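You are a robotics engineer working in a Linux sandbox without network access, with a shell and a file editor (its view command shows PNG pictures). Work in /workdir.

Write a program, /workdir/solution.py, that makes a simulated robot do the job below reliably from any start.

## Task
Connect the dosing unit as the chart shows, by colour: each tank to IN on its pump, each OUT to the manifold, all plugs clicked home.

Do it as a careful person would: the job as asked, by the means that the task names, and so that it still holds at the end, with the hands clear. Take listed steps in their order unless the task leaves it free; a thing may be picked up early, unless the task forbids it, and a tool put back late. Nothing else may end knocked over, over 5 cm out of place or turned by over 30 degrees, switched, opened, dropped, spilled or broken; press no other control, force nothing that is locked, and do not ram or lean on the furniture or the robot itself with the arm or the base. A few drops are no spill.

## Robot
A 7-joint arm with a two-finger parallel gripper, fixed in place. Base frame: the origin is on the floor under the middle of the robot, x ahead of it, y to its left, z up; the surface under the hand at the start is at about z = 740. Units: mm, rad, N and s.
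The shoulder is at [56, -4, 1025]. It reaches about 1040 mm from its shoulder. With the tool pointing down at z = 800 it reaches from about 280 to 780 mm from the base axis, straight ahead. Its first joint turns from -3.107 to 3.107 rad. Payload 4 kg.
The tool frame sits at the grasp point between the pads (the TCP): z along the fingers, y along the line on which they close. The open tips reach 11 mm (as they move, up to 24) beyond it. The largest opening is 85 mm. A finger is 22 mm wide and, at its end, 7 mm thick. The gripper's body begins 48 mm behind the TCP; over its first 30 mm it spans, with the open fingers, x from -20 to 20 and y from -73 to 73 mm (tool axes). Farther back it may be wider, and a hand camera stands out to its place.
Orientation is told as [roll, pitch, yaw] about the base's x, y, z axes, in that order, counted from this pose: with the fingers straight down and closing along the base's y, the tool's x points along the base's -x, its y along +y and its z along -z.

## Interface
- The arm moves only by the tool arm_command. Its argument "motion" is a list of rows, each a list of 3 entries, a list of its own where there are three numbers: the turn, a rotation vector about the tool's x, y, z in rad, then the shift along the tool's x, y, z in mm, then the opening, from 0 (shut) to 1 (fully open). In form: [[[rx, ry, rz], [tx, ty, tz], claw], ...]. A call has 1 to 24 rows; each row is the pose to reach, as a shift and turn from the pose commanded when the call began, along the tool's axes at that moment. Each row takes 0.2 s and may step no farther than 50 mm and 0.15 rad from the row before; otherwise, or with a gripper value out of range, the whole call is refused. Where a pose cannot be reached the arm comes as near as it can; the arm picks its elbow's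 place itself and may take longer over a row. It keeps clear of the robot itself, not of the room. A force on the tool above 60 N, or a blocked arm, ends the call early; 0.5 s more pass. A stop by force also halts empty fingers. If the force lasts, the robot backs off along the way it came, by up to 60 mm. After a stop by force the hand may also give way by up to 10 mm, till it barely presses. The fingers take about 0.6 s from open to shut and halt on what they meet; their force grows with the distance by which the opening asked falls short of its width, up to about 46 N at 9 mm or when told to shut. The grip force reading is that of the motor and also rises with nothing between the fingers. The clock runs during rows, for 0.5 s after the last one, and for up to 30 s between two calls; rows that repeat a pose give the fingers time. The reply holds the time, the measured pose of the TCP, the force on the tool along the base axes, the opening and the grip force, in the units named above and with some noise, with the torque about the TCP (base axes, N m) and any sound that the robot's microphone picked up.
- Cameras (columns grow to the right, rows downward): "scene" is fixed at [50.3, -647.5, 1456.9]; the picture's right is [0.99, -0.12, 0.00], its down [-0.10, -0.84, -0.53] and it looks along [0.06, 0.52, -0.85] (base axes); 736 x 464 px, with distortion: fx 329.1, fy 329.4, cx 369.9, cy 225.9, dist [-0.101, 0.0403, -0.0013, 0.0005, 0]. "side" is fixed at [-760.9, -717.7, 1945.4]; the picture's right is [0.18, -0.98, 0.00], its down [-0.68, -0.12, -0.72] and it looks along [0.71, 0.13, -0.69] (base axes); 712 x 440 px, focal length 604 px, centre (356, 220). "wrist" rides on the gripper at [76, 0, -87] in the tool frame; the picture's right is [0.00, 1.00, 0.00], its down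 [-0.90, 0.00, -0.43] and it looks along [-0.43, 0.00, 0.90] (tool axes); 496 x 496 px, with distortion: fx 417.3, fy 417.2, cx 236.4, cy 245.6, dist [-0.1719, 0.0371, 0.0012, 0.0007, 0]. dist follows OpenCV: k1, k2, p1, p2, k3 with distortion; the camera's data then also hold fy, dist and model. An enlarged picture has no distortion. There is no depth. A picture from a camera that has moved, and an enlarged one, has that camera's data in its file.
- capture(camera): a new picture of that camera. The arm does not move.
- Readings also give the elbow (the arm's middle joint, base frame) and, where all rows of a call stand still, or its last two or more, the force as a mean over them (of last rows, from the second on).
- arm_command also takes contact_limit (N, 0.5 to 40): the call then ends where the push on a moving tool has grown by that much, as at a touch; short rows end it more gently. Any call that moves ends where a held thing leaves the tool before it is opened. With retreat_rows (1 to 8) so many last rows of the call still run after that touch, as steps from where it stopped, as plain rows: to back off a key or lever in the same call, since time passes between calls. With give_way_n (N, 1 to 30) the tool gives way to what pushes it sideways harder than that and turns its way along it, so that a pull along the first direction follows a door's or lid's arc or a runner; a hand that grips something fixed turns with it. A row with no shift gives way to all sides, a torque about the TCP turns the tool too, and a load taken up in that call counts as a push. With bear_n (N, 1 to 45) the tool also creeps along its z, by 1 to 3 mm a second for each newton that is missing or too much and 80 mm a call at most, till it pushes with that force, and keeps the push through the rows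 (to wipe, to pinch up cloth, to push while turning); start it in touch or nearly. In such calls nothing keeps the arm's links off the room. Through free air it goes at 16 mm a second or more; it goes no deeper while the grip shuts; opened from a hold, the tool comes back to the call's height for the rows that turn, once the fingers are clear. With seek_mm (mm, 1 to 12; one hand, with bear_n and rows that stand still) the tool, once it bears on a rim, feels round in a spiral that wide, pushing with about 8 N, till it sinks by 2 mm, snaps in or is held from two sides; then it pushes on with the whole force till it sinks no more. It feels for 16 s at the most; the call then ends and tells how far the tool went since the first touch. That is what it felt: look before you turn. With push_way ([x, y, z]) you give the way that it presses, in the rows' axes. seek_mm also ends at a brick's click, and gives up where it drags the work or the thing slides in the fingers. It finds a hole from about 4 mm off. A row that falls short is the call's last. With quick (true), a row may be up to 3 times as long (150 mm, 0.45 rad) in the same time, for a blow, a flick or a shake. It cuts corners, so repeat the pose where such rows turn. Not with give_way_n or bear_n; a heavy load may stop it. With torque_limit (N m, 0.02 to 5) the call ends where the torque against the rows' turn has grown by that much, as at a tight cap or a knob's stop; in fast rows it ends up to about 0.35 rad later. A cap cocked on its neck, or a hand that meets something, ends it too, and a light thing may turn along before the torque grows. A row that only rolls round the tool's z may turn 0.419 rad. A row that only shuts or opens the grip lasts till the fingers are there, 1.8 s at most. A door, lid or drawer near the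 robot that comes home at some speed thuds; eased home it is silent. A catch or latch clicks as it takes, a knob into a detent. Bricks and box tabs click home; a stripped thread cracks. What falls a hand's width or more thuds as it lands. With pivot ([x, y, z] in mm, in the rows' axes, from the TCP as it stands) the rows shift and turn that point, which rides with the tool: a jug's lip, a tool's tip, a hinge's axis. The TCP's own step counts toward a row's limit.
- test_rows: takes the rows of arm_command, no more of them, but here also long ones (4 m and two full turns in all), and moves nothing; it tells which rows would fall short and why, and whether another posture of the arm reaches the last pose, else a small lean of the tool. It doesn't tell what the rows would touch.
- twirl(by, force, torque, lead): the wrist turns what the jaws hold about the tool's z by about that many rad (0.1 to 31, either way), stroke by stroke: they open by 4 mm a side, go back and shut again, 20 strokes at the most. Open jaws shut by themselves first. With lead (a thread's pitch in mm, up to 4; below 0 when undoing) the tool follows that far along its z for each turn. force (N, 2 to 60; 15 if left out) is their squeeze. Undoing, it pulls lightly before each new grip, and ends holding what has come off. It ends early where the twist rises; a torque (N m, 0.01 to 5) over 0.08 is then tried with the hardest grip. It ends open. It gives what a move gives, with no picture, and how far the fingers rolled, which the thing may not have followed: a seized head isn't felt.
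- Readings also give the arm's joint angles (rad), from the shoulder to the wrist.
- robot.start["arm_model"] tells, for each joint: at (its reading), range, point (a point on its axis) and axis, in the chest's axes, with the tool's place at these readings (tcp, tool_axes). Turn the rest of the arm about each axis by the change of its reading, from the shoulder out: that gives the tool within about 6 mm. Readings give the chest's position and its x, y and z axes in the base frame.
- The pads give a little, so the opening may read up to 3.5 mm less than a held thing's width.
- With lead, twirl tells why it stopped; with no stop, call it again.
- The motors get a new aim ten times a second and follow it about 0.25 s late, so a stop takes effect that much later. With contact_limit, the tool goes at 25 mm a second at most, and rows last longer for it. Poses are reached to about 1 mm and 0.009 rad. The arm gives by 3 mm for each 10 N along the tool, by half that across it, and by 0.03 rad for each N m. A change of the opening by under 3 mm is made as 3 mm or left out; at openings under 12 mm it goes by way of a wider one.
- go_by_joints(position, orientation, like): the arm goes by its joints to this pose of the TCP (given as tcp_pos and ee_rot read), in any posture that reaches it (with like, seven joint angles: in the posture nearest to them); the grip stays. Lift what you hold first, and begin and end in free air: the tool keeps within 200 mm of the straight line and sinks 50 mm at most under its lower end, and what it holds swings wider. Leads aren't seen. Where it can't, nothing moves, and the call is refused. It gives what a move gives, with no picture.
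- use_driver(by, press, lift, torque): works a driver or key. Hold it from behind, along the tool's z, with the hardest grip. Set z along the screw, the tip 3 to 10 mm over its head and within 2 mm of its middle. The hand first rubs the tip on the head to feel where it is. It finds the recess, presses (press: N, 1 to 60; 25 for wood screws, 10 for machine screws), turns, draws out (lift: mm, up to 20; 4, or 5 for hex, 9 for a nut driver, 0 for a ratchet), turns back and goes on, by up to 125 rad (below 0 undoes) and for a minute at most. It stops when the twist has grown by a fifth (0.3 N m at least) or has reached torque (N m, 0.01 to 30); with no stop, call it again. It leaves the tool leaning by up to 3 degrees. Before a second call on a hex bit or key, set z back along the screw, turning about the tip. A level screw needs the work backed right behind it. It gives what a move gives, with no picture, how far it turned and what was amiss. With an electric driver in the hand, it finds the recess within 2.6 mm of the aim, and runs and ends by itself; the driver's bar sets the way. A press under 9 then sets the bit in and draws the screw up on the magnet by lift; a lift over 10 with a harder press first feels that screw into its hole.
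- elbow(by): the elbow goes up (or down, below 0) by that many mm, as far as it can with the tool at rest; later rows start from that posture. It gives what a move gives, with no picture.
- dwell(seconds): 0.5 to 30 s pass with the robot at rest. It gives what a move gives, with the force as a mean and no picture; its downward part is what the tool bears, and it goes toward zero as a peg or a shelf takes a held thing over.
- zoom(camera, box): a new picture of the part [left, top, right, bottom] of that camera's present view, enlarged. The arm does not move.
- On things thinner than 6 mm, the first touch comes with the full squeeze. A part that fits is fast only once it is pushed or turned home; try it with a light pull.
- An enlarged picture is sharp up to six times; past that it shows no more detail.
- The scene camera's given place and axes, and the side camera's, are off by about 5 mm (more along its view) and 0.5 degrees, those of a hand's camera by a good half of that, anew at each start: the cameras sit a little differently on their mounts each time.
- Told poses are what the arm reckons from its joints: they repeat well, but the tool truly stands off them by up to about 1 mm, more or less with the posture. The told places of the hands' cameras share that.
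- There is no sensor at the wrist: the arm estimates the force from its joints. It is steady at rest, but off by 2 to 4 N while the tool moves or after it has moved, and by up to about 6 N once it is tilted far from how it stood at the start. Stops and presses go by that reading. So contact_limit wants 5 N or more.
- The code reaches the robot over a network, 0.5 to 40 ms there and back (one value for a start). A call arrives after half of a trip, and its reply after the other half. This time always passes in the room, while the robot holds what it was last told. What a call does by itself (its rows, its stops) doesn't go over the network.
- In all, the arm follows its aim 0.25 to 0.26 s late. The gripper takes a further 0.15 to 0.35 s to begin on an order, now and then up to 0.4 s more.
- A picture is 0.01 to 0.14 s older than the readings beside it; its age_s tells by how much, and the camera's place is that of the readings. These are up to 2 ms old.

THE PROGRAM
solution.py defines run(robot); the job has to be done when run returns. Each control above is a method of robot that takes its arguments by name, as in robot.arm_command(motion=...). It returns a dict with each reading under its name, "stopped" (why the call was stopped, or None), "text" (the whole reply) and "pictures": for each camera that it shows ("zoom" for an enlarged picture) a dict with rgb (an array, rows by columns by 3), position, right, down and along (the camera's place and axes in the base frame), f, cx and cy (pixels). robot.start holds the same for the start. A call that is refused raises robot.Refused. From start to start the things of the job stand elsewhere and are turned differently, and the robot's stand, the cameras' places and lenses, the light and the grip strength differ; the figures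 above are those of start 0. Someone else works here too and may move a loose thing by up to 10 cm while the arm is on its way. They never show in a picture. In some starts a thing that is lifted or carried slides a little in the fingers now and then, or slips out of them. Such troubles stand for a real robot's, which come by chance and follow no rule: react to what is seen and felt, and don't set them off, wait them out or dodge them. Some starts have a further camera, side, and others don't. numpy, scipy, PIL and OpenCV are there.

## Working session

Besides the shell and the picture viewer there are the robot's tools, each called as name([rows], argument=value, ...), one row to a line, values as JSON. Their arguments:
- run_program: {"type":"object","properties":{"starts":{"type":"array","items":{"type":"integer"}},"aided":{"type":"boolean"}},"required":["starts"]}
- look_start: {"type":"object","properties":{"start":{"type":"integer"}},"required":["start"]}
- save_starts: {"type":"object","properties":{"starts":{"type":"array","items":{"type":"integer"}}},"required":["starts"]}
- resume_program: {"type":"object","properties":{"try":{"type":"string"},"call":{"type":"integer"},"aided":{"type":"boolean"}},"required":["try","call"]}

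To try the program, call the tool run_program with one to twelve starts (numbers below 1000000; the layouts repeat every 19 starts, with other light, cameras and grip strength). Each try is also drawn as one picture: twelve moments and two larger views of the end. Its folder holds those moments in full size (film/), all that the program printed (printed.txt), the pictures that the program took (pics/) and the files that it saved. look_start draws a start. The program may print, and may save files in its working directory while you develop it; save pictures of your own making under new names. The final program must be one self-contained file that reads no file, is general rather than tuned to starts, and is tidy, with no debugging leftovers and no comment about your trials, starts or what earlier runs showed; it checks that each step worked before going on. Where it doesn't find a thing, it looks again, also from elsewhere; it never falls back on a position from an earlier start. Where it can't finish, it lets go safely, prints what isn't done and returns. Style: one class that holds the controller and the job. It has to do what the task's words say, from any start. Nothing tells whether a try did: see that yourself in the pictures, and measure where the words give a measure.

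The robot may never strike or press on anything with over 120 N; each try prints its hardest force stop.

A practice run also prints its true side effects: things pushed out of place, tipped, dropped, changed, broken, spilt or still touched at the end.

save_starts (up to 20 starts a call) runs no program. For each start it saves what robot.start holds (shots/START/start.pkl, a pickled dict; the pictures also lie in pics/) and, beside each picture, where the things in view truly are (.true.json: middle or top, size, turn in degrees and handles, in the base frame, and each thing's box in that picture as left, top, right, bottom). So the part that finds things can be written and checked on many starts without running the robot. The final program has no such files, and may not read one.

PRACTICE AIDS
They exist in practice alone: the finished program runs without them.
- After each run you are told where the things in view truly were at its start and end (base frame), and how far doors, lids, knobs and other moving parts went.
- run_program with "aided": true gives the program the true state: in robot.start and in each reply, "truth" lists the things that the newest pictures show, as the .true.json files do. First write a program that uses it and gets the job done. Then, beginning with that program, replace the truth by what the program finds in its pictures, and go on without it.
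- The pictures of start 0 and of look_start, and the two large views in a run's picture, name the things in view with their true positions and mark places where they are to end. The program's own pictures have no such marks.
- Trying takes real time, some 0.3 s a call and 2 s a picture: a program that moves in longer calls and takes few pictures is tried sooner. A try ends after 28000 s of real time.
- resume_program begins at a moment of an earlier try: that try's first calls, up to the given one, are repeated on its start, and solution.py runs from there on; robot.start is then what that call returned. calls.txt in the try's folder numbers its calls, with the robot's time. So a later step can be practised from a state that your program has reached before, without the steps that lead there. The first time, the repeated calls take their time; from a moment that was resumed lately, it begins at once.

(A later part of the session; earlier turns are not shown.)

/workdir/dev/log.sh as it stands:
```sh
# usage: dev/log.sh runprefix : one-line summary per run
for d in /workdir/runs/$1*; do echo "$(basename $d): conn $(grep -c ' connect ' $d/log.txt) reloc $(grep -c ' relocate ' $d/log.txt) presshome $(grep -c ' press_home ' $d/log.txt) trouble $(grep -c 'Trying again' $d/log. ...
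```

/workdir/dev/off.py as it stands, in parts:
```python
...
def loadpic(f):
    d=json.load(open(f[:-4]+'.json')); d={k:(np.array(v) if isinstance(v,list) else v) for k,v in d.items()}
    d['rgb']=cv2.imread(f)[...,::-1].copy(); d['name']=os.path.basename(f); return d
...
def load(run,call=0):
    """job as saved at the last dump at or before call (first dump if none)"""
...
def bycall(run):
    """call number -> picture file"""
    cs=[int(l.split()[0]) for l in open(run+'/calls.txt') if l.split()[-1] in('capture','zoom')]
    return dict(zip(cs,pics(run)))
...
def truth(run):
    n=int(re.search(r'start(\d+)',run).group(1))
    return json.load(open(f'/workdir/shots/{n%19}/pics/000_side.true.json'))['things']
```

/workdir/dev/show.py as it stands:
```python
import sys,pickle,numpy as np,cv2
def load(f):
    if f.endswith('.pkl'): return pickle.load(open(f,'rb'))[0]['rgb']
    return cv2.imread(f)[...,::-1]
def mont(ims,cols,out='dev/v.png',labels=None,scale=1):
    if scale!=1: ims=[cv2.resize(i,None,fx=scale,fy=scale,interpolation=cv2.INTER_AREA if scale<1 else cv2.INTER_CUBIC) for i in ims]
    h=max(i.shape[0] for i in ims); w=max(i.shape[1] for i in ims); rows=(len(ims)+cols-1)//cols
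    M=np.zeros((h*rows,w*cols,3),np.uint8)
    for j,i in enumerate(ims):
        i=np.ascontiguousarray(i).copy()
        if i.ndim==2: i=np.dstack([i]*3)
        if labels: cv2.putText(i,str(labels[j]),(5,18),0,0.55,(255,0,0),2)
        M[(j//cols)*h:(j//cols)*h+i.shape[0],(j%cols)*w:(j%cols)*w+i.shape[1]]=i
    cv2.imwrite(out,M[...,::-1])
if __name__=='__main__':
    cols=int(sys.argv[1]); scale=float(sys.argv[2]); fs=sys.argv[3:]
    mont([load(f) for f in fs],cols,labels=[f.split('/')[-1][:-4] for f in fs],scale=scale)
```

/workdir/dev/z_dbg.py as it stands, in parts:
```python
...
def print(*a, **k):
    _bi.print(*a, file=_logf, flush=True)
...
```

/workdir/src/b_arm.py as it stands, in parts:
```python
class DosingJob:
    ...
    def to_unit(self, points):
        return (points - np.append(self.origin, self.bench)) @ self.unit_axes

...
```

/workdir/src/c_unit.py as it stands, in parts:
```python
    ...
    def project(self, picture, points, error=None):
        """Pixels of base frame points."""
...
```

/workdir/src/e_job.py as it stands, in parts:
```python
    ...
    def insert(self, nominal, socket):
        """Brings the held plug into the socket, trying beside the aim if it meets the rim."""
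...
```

```bash
cd /workdir
sh dev/log.sh 013; for s in 46 50; do echo == $s; grep -vE "2view|held d|push:|grip\[.*dz|gap " runs/013_start$s/log.txt | tail -22 | cut -c1-200; done
```

```text
013_start46: conn 10 reloc 8 presshome 0 trouble 4 pop 1 END t1008 cpu 33 filled 7 home 7 
013_start47: conn 12 reloc 3 presshome 1 trouble 0 pop 0 END t1135 cpu 37 filled 12 home 12 
013_start48: conn 12 reloc 4 presshome 0 trouble 0 pop 0 END t952 cpu 35 filled 12 home 12 
013_start49: conn 16 reloc 11 presshome 0 trouble 10 pop 0 END t1493 cpu 66 filled 10 home 10 
013_start50: conn 8 reloc 2 presshome 0 trouble 4 pop 0 END t706 cpu 24 filled 7 home 7 
013_start51: conn 12 reloc 8 presshome 0 trouble 0 pop 0 END t1324 cpu 44 filled 12 home 12 
013_start52: conn 5 reloc 40 presshome 0 trouble 4 pop 0 END t1814 cpu 111 filled 1 home 1 
013_start53: conn 21 reloc 10 presshome 1 trouble 5 pop 0 END t2131 cpu 70 filled 12 home 12 
013_start54: conn 12 reloc 1 presshome 0 trouble 0 pop 0 END t899 cpu 28 filled 12 home 12 
013_start55: conn 13 reloc 4 presshome 0 trouble 1 pop 0 END t1252 cpu 37 filled 12 home 12 
013_start56: conn 12 reloc 4 presshome 0 trouble 0 pop 0 END t948 cpu 29 filled 12 home 12 
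013_start57: conn 12 reloc 6 presshome 0 trouble 5 pop 0 END t923 cpu 48 filled 11 home 11 
== 46
#475 t795 relocate b[624, 130, 8]/-60°>S s0.86 blue manifold
#475 t795 shift grip[574, 163, 25] w6 lean0 b[644, 150, 8]/-45° s-0.66
   #490 go_by_joints heard=thud stopped=None F=[-0.2, -0.2, -0.6]
    #492 n=1 -> b[590, 72, 8]/-35°>S s0.54 blue manifold
#496 t851 relocate b[591, 71, 8]/-34°>S s0.69 blue manifold
#496 t851 shift grip[594, 67, 27] w16 lean20 b[661, 150, 8]/-29° s-1.42
Trying again: a move fell short: None.
#509 t871 put_down 
    #516 n=1 -> b[596, 84, 8]/-40°>S s0.55 blue manifold
#520 t887 connect b[596, 84, 8]/-40°>S s0.67 blue manifold
Trying again: a move fell short: None.
#537 t912 put_down 
    #543 n=1 -> b[578, 52, 8]/-20°>S s0.82 blue manifold
#547 t928 connect b[577, 52, 8]/-19°>S s0.83 blue manifold
Trying again: a move fell short: None.
#562 t951 put_down 
    #569 n=1 -> b[560, 43, 8]/-11°>S s0.80 blue manifold
#573 t969 connect b[560, 42, 8]/-11°>S s0.84 blue manifold
Trying again: a move fell short: None.
#588 t990 put_down 
   #588 arm_command heard=pop stopped=None F=[5.2, 6.5, -2.0]
END t1008 cpu 33 filled 7 home 7
== 50
    #274 n=1 -> y[123, 95, 8]/37°>S s0.79 yellow tank
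#278 t453 connect y[123, 94, 8]/37°>S s0.95 yellow tank
    #316 n=1 -> b[71, 62, 8]/18°>-14 s0.76 blue IN
#320 t515 connect b[70, 61, 8]/18°>-14 s0.96 blue IN
    #357 n=1 -> b[186, 70, 8]/34°>S s0.69 blue tank
#361 t577 relocate b[185, 76, 8]/32°>S s0.69 blue tank
#361 t577 shift grip[190, 84, 25] w16 lean0 b[155, 90, 8]/15° s-0.56
   #379 go_by_joints heard=None stopped=the arm was blocked; the commanded pose is now the measured one F=[12.9, -1.0, -18.9]
    #385 n=2 -> b[186, 52, 8]/31°>S s0.66 blue tank
#389 t644 connect b[184, 52, 8]/29°>S s0.64 blue tank
Trying again: a move fell short: None.
#406 t675 put_down 
    #412 n=1 -> b[192, 70, 8]/36°>S s0.60 blue tank
Trying again: a plug is no longer where it was seen.
#416 t692 put_down 
    #418 n=1 -> b[191, 73, 8]/36°>S s0.65 blue tank
Trying again: a plug is no longer where it was seen.
#422 t698 put_down 
    #424 n=1 -> b[191, 72, 8]/36°>S s0.67 blue tank
Trying again: a plug is no longer where it was seen.
#428 t703 put_down 
END t706 cpu 24 filled 7 home 7
```

```bash
cd /workdir; for s in 49 52 57; do echo == $s; grep -vE "2view|held d|push:|grip\[.*dz|gap |put_down| n=" runs/013_start$s/log.txt | tail -24 | cut -c1-150; done; cat > dev/v.py <<'E'
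# usage: v.py run cols scale call...  : pictures of those calls (nearest earlier picture)
import sys; sys.path.insert(0,'/workdir/dev')
from off import *
run=sys.argv[1] if os.path.isdir(sys.argv[1]) else glob.glob('/workdir/runs/'+sys.argv[1]+'*')[0]
bc=bycall(run); ims=[]; labs=[]
for a in sys.argv[4:]:
    c=max(k for k in bc if k<=int(a)); im=loadpic(bc[c])['rgb']; ims.append(cv2.resize(im,(496,496))); labs.append(str(c))
mont(ims,int(sys.argv[2]),labels=labs,scale=float(sys.argv[3]))
E
python3 dev/v.py 013_start46 4 0.8 370 440 470 475 492 516 569 598; grep -vE "2view|held d|push:|grip\[.*dz|gap |put_down| n=" runs/013_start46/log.txt | head -24 | cut -c1-150
```

```text
== 49
#624 t978 shift grip[729, 112, 25] w16 lean0 b[731, 90, 8]/-15° s-0.93
#643 t1006 connect b[731, 90, 8]/-15°>818 s0.98 blue OUT
#687 t1076 connect b[616, 113, 8]/-49°>S s0.97 blue manifold
#727 t1144 relocate g[348, 27, 8]/-20°>419 s0.88 green OUT
#727 t1144 shift grip[335, 147, 25] w6 lean0 g[518, 80, 8]/-45° s-3.44
   #738 go_by_joints heard=None stopped=the force on the tool passed its limit at 87 N (the readings are from  F=[4.6, 25.5, -3.6]
Trying again: a move fell short: the force on the tool passed its limit at 87 N (the readings are from after the stop); the commanded pose is now the 
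#756 t1212 relocate g[340, 35, 8]/-1° s0.80 green OUT
#756 t1212 shift grip[358, 148, 25] w6 lean0 g[300, 60, 8]/0° s-3.83
#783 t1263 relocate g[312, 49, 8]/0°>405 s0.82 green OUT
#783 t1263 shift grip[338, 154, 25] w6 lean0 g[512, 90, 8]/-45° s-3.82
   #793 go_by_joints heard=None stopped=the force on the tool passed its limit at 76 N (the readings are from  F=[8.2, 21.1, -2.9]
Trying again: a move fell short: the force on the tool passed its limit at 76 N (the readings are from after the stop); the commanded pose is now the 
#808 t1303 connect g[329, 37, 8]/5°>406 s0.53 green OUT
   #823 go_by_joints heard=thud stopped=None F=[26.7, 10.4, -31.8]
Trying again: a move fell short: None.
#846 t1398 relocate g[400, 29, 8]/16° s0.87 green OUT
#846 t1398 shift grip[378, 152, 25] w6 lean0 g[500, 90, 8]/45° s-2.84
   #855 go_by_joints heard=None stopped=the arm was blocked; the commanded pose is now the measured one F=[2.6, 16.9, 0.1]
Trying again: a move fell short: the arm was blocked; the commanded pose is now the measured one.
#867 t1436 relocate g[352, 52, 8]/10°>413 s0.79 green OUT
#867 t1436 shift grip[323, 142, 27] w6 lean-20 g[392, 80, 8]/45° s-3.32
Trying again: a move fell short: None.
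END t1493 cpu 66 filled 10 home 10
== 52
#912 t1402 shift grip[352, 89, 25] w16 lean0 y[328, 110, 8]/45° s-0.60
#935 t1436 relocate y[358, 105, 8]/43°>S s0.78 yellow OUT
#935 t1436 shift grip[435, 182, 25] w6 lean0 y[328, 110, 8]/45° s-0.57
#957 t1469 relocate y[375, 114, 8]/46°>S s0.83 yellow OUT
#957 t1469 shift grip[382, 121, 25] w16 lean0 y[325, 110, 8]/45° s-0.73
#981 t1502 relocate y[336, 106, 8]/47°>S s0.76 yellow OUT
#981 t1502 shift grip[334, 104, 25] w16 lean0 y[326, 110, 8]/45° s-0.41
#1002 t1534 relocate y[355, 106, 8]/43°>S s0.76 yellow OUT
#1002 t1534 shift grip[421, 172, 25] w6 lean0 y[315, 100, 8]/45° s-0.67
#1024 t1567 relocate y[375, 87, 8]/36°>S s0.80 yellow OUT
#1024 t1567 shift grip[369, 78, 27] w16 lean20 y[315, 100, 8]/45° s-0.86
#1046 t1602 relocate y[357, 95, 8]/41°>S s0.73 yellow OUT
#1046 t1602 shift grip[351, 89, 25] w16 lean0 y[317, 100, 8]/45° s-0.66
#1069 t1634 relocate y[358, 91, 8]/42°>S s0.75 yellow OUT
#1069 t1634 shift grip[364, 97, 25] w16 lean0 y[338, 80, 8]/29° s-0.65
#1090 t1665 relocate y[358, 82, 8]/38°>S s0.82 yellow OUT
#1090 t1665 shift grip[352, 73, 27] w16 lean20 y[338, 80, 8]/29° s-0.61
#1114 t1703 relocate y[359, 82, 8]/38°>S s0.75 yellow OUT
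#1114 t1703 shift grip[352, 73, 27] w16 lean20 y[339, 80, 8]/29° s-0.61
#1138 t1742 relocate y[359, 80, 8]/37°>S s0.77 yellow OUT
#1138 t1742 shift grip[352, 72, 27] w16 lean20 y[339, 80, 8]/29° s-0.61
#1162 t1780 relocate y[359, 81, 8]/38°>S s0.76 yellow OUT
#1162 t1780 shift grip[352, 72, 27] w16 lean20 y[339, 80, 8]/29° s-0.61
END t1814 cpu 111 filled 1 home 1
== 57
#125 t188 connect y[272, 194, 8]/-41°>170 s0.95 yellow IN
#162 t254 connect y[88, 111, 8]/31°>S s0.94 yellow tank
#207 t331 connect g[297, 40, 8]/9°>209 s0.78 green IN
Trying again: the fingers came down on something.
#229 t365 connect g[209, 57, 8]/10°>297 s0.77 green tank
#268 t423 relocate g[299, 34, 8]/-10°>S s0.79 green IN
#268 t423 shift grip[293, 70, 27] w6 lean20 g[299, 90, 8]/0° s-0.94
#294 t464 connect g[322, 79, 8]/-30°>S s0.91 green IN
#334 t532 connect b[187, 211, 8]/-29°>87 s0.96 blue IN
#372 t592 relocate b[164, 141, 8]/62°>S s0.96 blue tank
#372 t592 shift grip[154, 136, 27] w16 lean20 b[154, 100, 8]/45° s-0.92
#395 t633 connect b[165, 99, 8]/50°>S s0.97 blue tank
#437 t698 connect b[619, 87, 8]/-7°>699 s0.86 blue OUT
#476 t753 connect b[594, 105, 8]/-39°>S s0.91 blue manifold
#513 t808 connect g[492, 221, 8]/-165°>554 s0.94 green OUT
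#557 t886 relocate g[431, 47, 8]/91°>S s0.75 green manifold
Trying again: found no way to move a plug.
#566 t898 relocate g[431, 46, 8]/89°>S s0.76 green manifold
Trying again: found no way to move a plug.
#575 t909 relocate g[431, 47, 8]/90°>S s0.76 green manifold
Trying again: found no way to move a plug.
#584 t919 relocate g[432, 47, 8]/89°>S s0.75 green manifold
Trying again: found no way to move a plug.
END t923 cpu 48 filled 11 home 11
#10 t9 calibrate 
    err [ 0.5 -1.7 -1.7 -5.1 -3.   2.7] bench 739.9 dist 561 facing 0
#46 t64 connect y[329, 69, 8]/-5°>241 s0.97 yellow IN
#89 t141 relocate y[215, 33, 8]/-5°>S s0.90 yellow tank
#89 t141 shift grip[214, 34, 27] w16 lean20 y[145, 90, 8]/-15° s-1.57
   #106 go_by_joints heard=thud stopped=None F=[0.5, -0.3, -0.4]
#112 t177 connect y[146, 42, 8]/18°>S s0.90 yellow tank
#152 t247 relocate y[406, 161, 8]/27°>479 s0.97 yellow OUT
#152 t247 shift grip[410, 169, 25] w16 lean0 y[406, 160, 8]/45° s-0.62
#171 t277 relocate y[407, 159, 8]/28°>479 s0.98 yellow OUT
#171 t277 shift grip[403, 151, 25] w16 lean0 y[427, 140, 8]/29° s-0.62
#192 t308 relocate y[426, 143, 8]/18°>479 s0.97 yellow OUT
#192 t308 shift grip[429, 151, 25] w16 lean0 y[426, 140, 8]/29° s-0.45
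#211 t337 connect y[426, 140, 8]/18°>483 s0.97 yellow OUT
#251 t401 connect y[512, 70, 8]/-31°>S s0.96 yellow manifold
#296 t468 relocate g[575, 101, 8]/-74°>590 s0.76 green OUT
#296 t468 shift grip[570, 102, 27] w16 lean-20 g[605, 120, 8]/-45° s-1.10
#321 t530 relocate g[591, 109, 8]/-92°>585 s0.81 green OUT
#321 t530 shift grip[602, 110, 27] w16 lean-20 g[611, 140, 8]/-59° s-1.42
#342 t564 connect g[608, 135, 8]/-86°>601 s0.92 green OUT
#384 t637 connect g[605, 207, 8]/-81°>S s0.91 green manifold
   #399 REFUSED go_by_joints it found no way there; nothing moved from [412.6, -357.5, 842.5] [-1.288, 0.616, -0.625, 2.175, 2.021, 0.297, 1.325] to [
#431 t716 connect b[731, 145, 8]/21°>815 s0.98 blue OUT
#475 t795 relocate b[624, 130, 8]/-60°>S s0.86 blue manifold
```

View /workdir/dev/v.png

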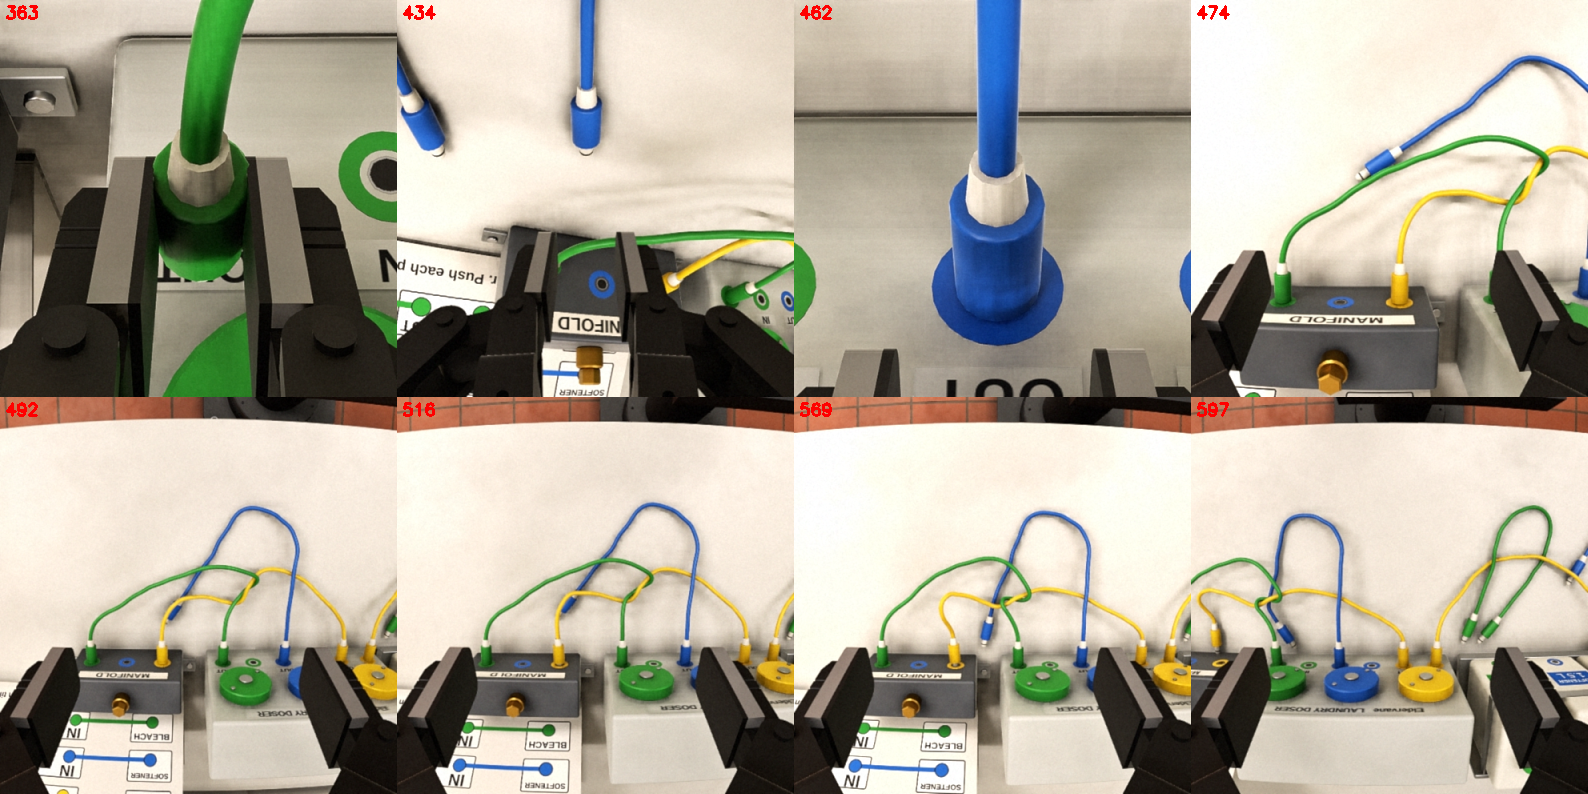

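```bash
cd /workdir
cat > dev/t6.py <<'E'
import sys; sys.path.insert(0,'/workdir/dev')
from off import *
ims=[];labs=[]
for run in sorted(glob.glob('/workdir/runs/010*')+glob.glob('/workdir/runs/013*')):
    n=int(re.search(r'start(\d+)',run).group(1))
    if n in (43,57): continue
    job,_=load(run,0); job.camera_error=np.zeros(6)
    T=truth(run); P=[job.to_unit(np.array(t.get('middle'))) for t in T if 'plug' in t['name']]
    print(n%19,'dist %.0f face %.0f base s %.0f'%(job.origin@job.inward[:2],np.degrees(job.facing),job.to_unit(np.zeros(3))[0]),' '.join('%d/%d'%(p[0],p[1]) for p in P))
    p=loadpic(f'/workdir/shots/{n%19}/pics/000_scene.png')
    ss,oo=np.meshgrid(np.arange(-450,1170,3.),np.arange(-150,450,3.))
    pts=np.dstack([ss,oo,0*ss])@job.unit_axes.T+np.append(job.origin,job.bench)
    im=cv2.remap(p['rgb'],job.project(p,pts).astype(np.float32),None,cv2.INTER_LINEAR)
    for s in range(-400,1101,100): cv2.line(im,((s+450)//3,192),((s+450)//3,200),(255,0,0) if s else (0,0,255),1)
    ims.append(im);labs.append(str(n%19))
mont(ims,3,labels=labs,scale=1)
E
python3 dev/t6.py
```

```text
Traceback (most recent call last):
  File "/workdir/dev/t6.py", line 8, in <module>
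    T=truth(run); P=[job.to_unit(np.array(t.get('middle'))) for t in T if 'plug' in t['name']]
                     ~~~~~~~~~~~^^^^^^^^^^^^^^^^^^^^^^^^^^^
  File "solution.py", line 302, in to_unit
    return (points - np.append(self.origin, self.bench)) @ self.unit_axes
            ~~~~~~~^~~~~~~~~~~~~~~~~~~~~~~~~~~~~~~~~~~~
TypeError: unsupported operand type(s) for -: 'NoneType' and 'float'
```

View /workdir/dev/v.png

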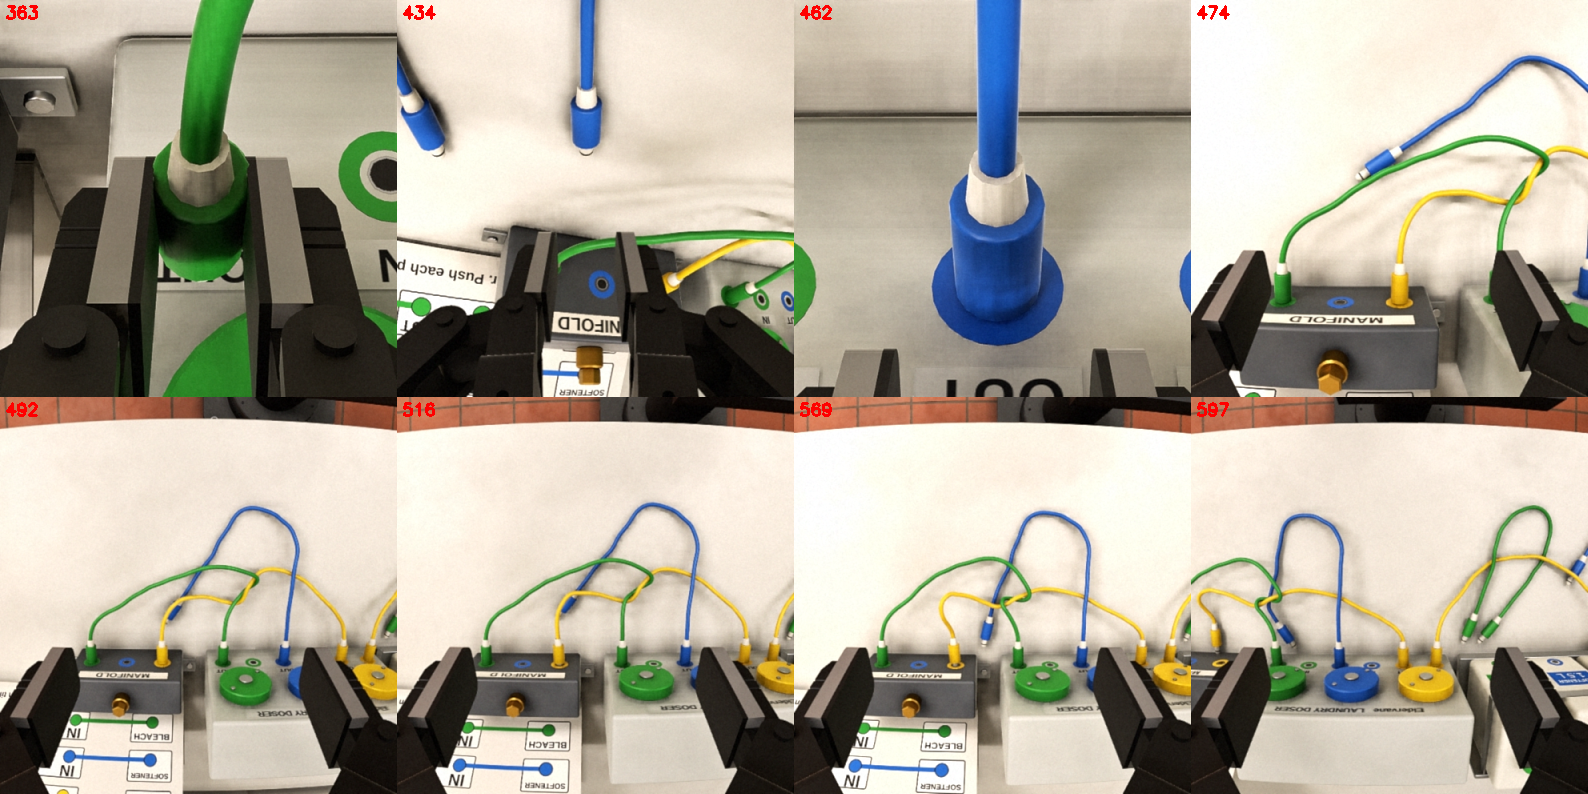

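```bash
cd /workdir; python3 -c "
import json;print(json.load(open('shots/1/pics/000_side.true.json'))['things'][:2])"; sed -i "s/t.get('middle')/t.get('centre', t.get('center', t.get('middle_mm')))/" dev/t6.py; python3 dev/t6.py
```

```text
[{'name': 'blue hose', 'centre': [252.0, 224.0, 744.0], 'corners': [[182.0, 243.0, 742.0], [194.0, 172.0, 743.0], [357.0, 201.0, 748.0], [338.0, 289.0, 748.0]], 'top_z': 748.0, 'box': [244, 353, 350, 431]}, {'name': 'blue hose plug', 'centre': [361.0, 294.0, 748.0], 'size': [16.0, 16.0, 52.0], 'yaw': -78.0, 'tilt': 90, 'foot_top_z': [740.0, 756.0], 'box': [223, 374, 247, 391]}]
0 dist 660 face -45 base s 294 88/180 167/224 171/117 272/190 207/52 296/36 421/121 487/99 579/113 624/122
1 dist 561 face 0 base s 294 0/199 88/179 224/97 314/102 377/103 489/179 423/71 520/88 574/98 634/123
2 dist 660 face 45 base s 395 74/203 162/224 240/146 331/146 197/75 285/96 423/72 503/115 555/73 658/124
3 dist 609 face 0 base s 445 105/210 194/201 229/101 319/97 283/125 366/127 418/53 495/100 548/134 632/103
4 dist 660 face 45 base s 294 92/258 170/257 126/134 216/145 282/115 347/130 414/152 501/127 559/142 644/111
6 dist 660 face 45 base s 344 95/168 172/163 89/64 177/48 379/167 434/154 418/94 525/104 576/119 666/119
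7 dist 660 face 45 base s 495 103/164 164/146 142/107 233/130 380/138 470/132 429/102 513/79 557/169 642/142
8 dist 561 face 0 base s 296 -24/92 53/137 241/42 330/67 196/68 283/71 405/159 478/123 552/103 654/160
9 dist 559 face 0 base s 395 10/177 88/222 99/89 179/49 280/137 371/133 295/123 414/60 547/58 629/96
10 dist 660 face 45 base s 445 -18/164 70/164 157/157 240/191 370/156 458/148 324/104 411/70 500/80 589/94
11 dist 560 face -0 base s 495 -18/87 69/106 139/150 219/109 287/107 370/102 515/161 584/163 480/79 547/25
12 dist 609 face -0 base s 294 -16/87 68/59 139/139 220/170 203/86 289/64 424/134 530/153 582/83 651/141
13 dist 610 face 0 base s 343 -27/58 58/84 142/192 219/155 339/174 458/137 348/145 451/187 555/183 624/162
14 dist 609 face 0 base s 394 -53/70 34/88 231/171 308/209 258/60 346/44 314/117 390/87 561/127 650/116
15 dist 610 face 0 base s 392 0/100 85/70 192/103 232/101 255/105 343/121 433/130 516/95 479/186 567/207
16 dist 661 face 45 base s 495 13/227 90/181 237/201 369/235 277/111 364/126 417/127 485/122 552/32 635/65
17 dist 560 face 0 base s 345 14/171 104/170 153/55 239/80 295/84 379/51 419/134 504/163 544/77 634/82
18 dist 661 face 45 base s 445 8/104 90/69 239/67 327/83 370/126 445/115 421/93 521/133 555/31 643/49
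```

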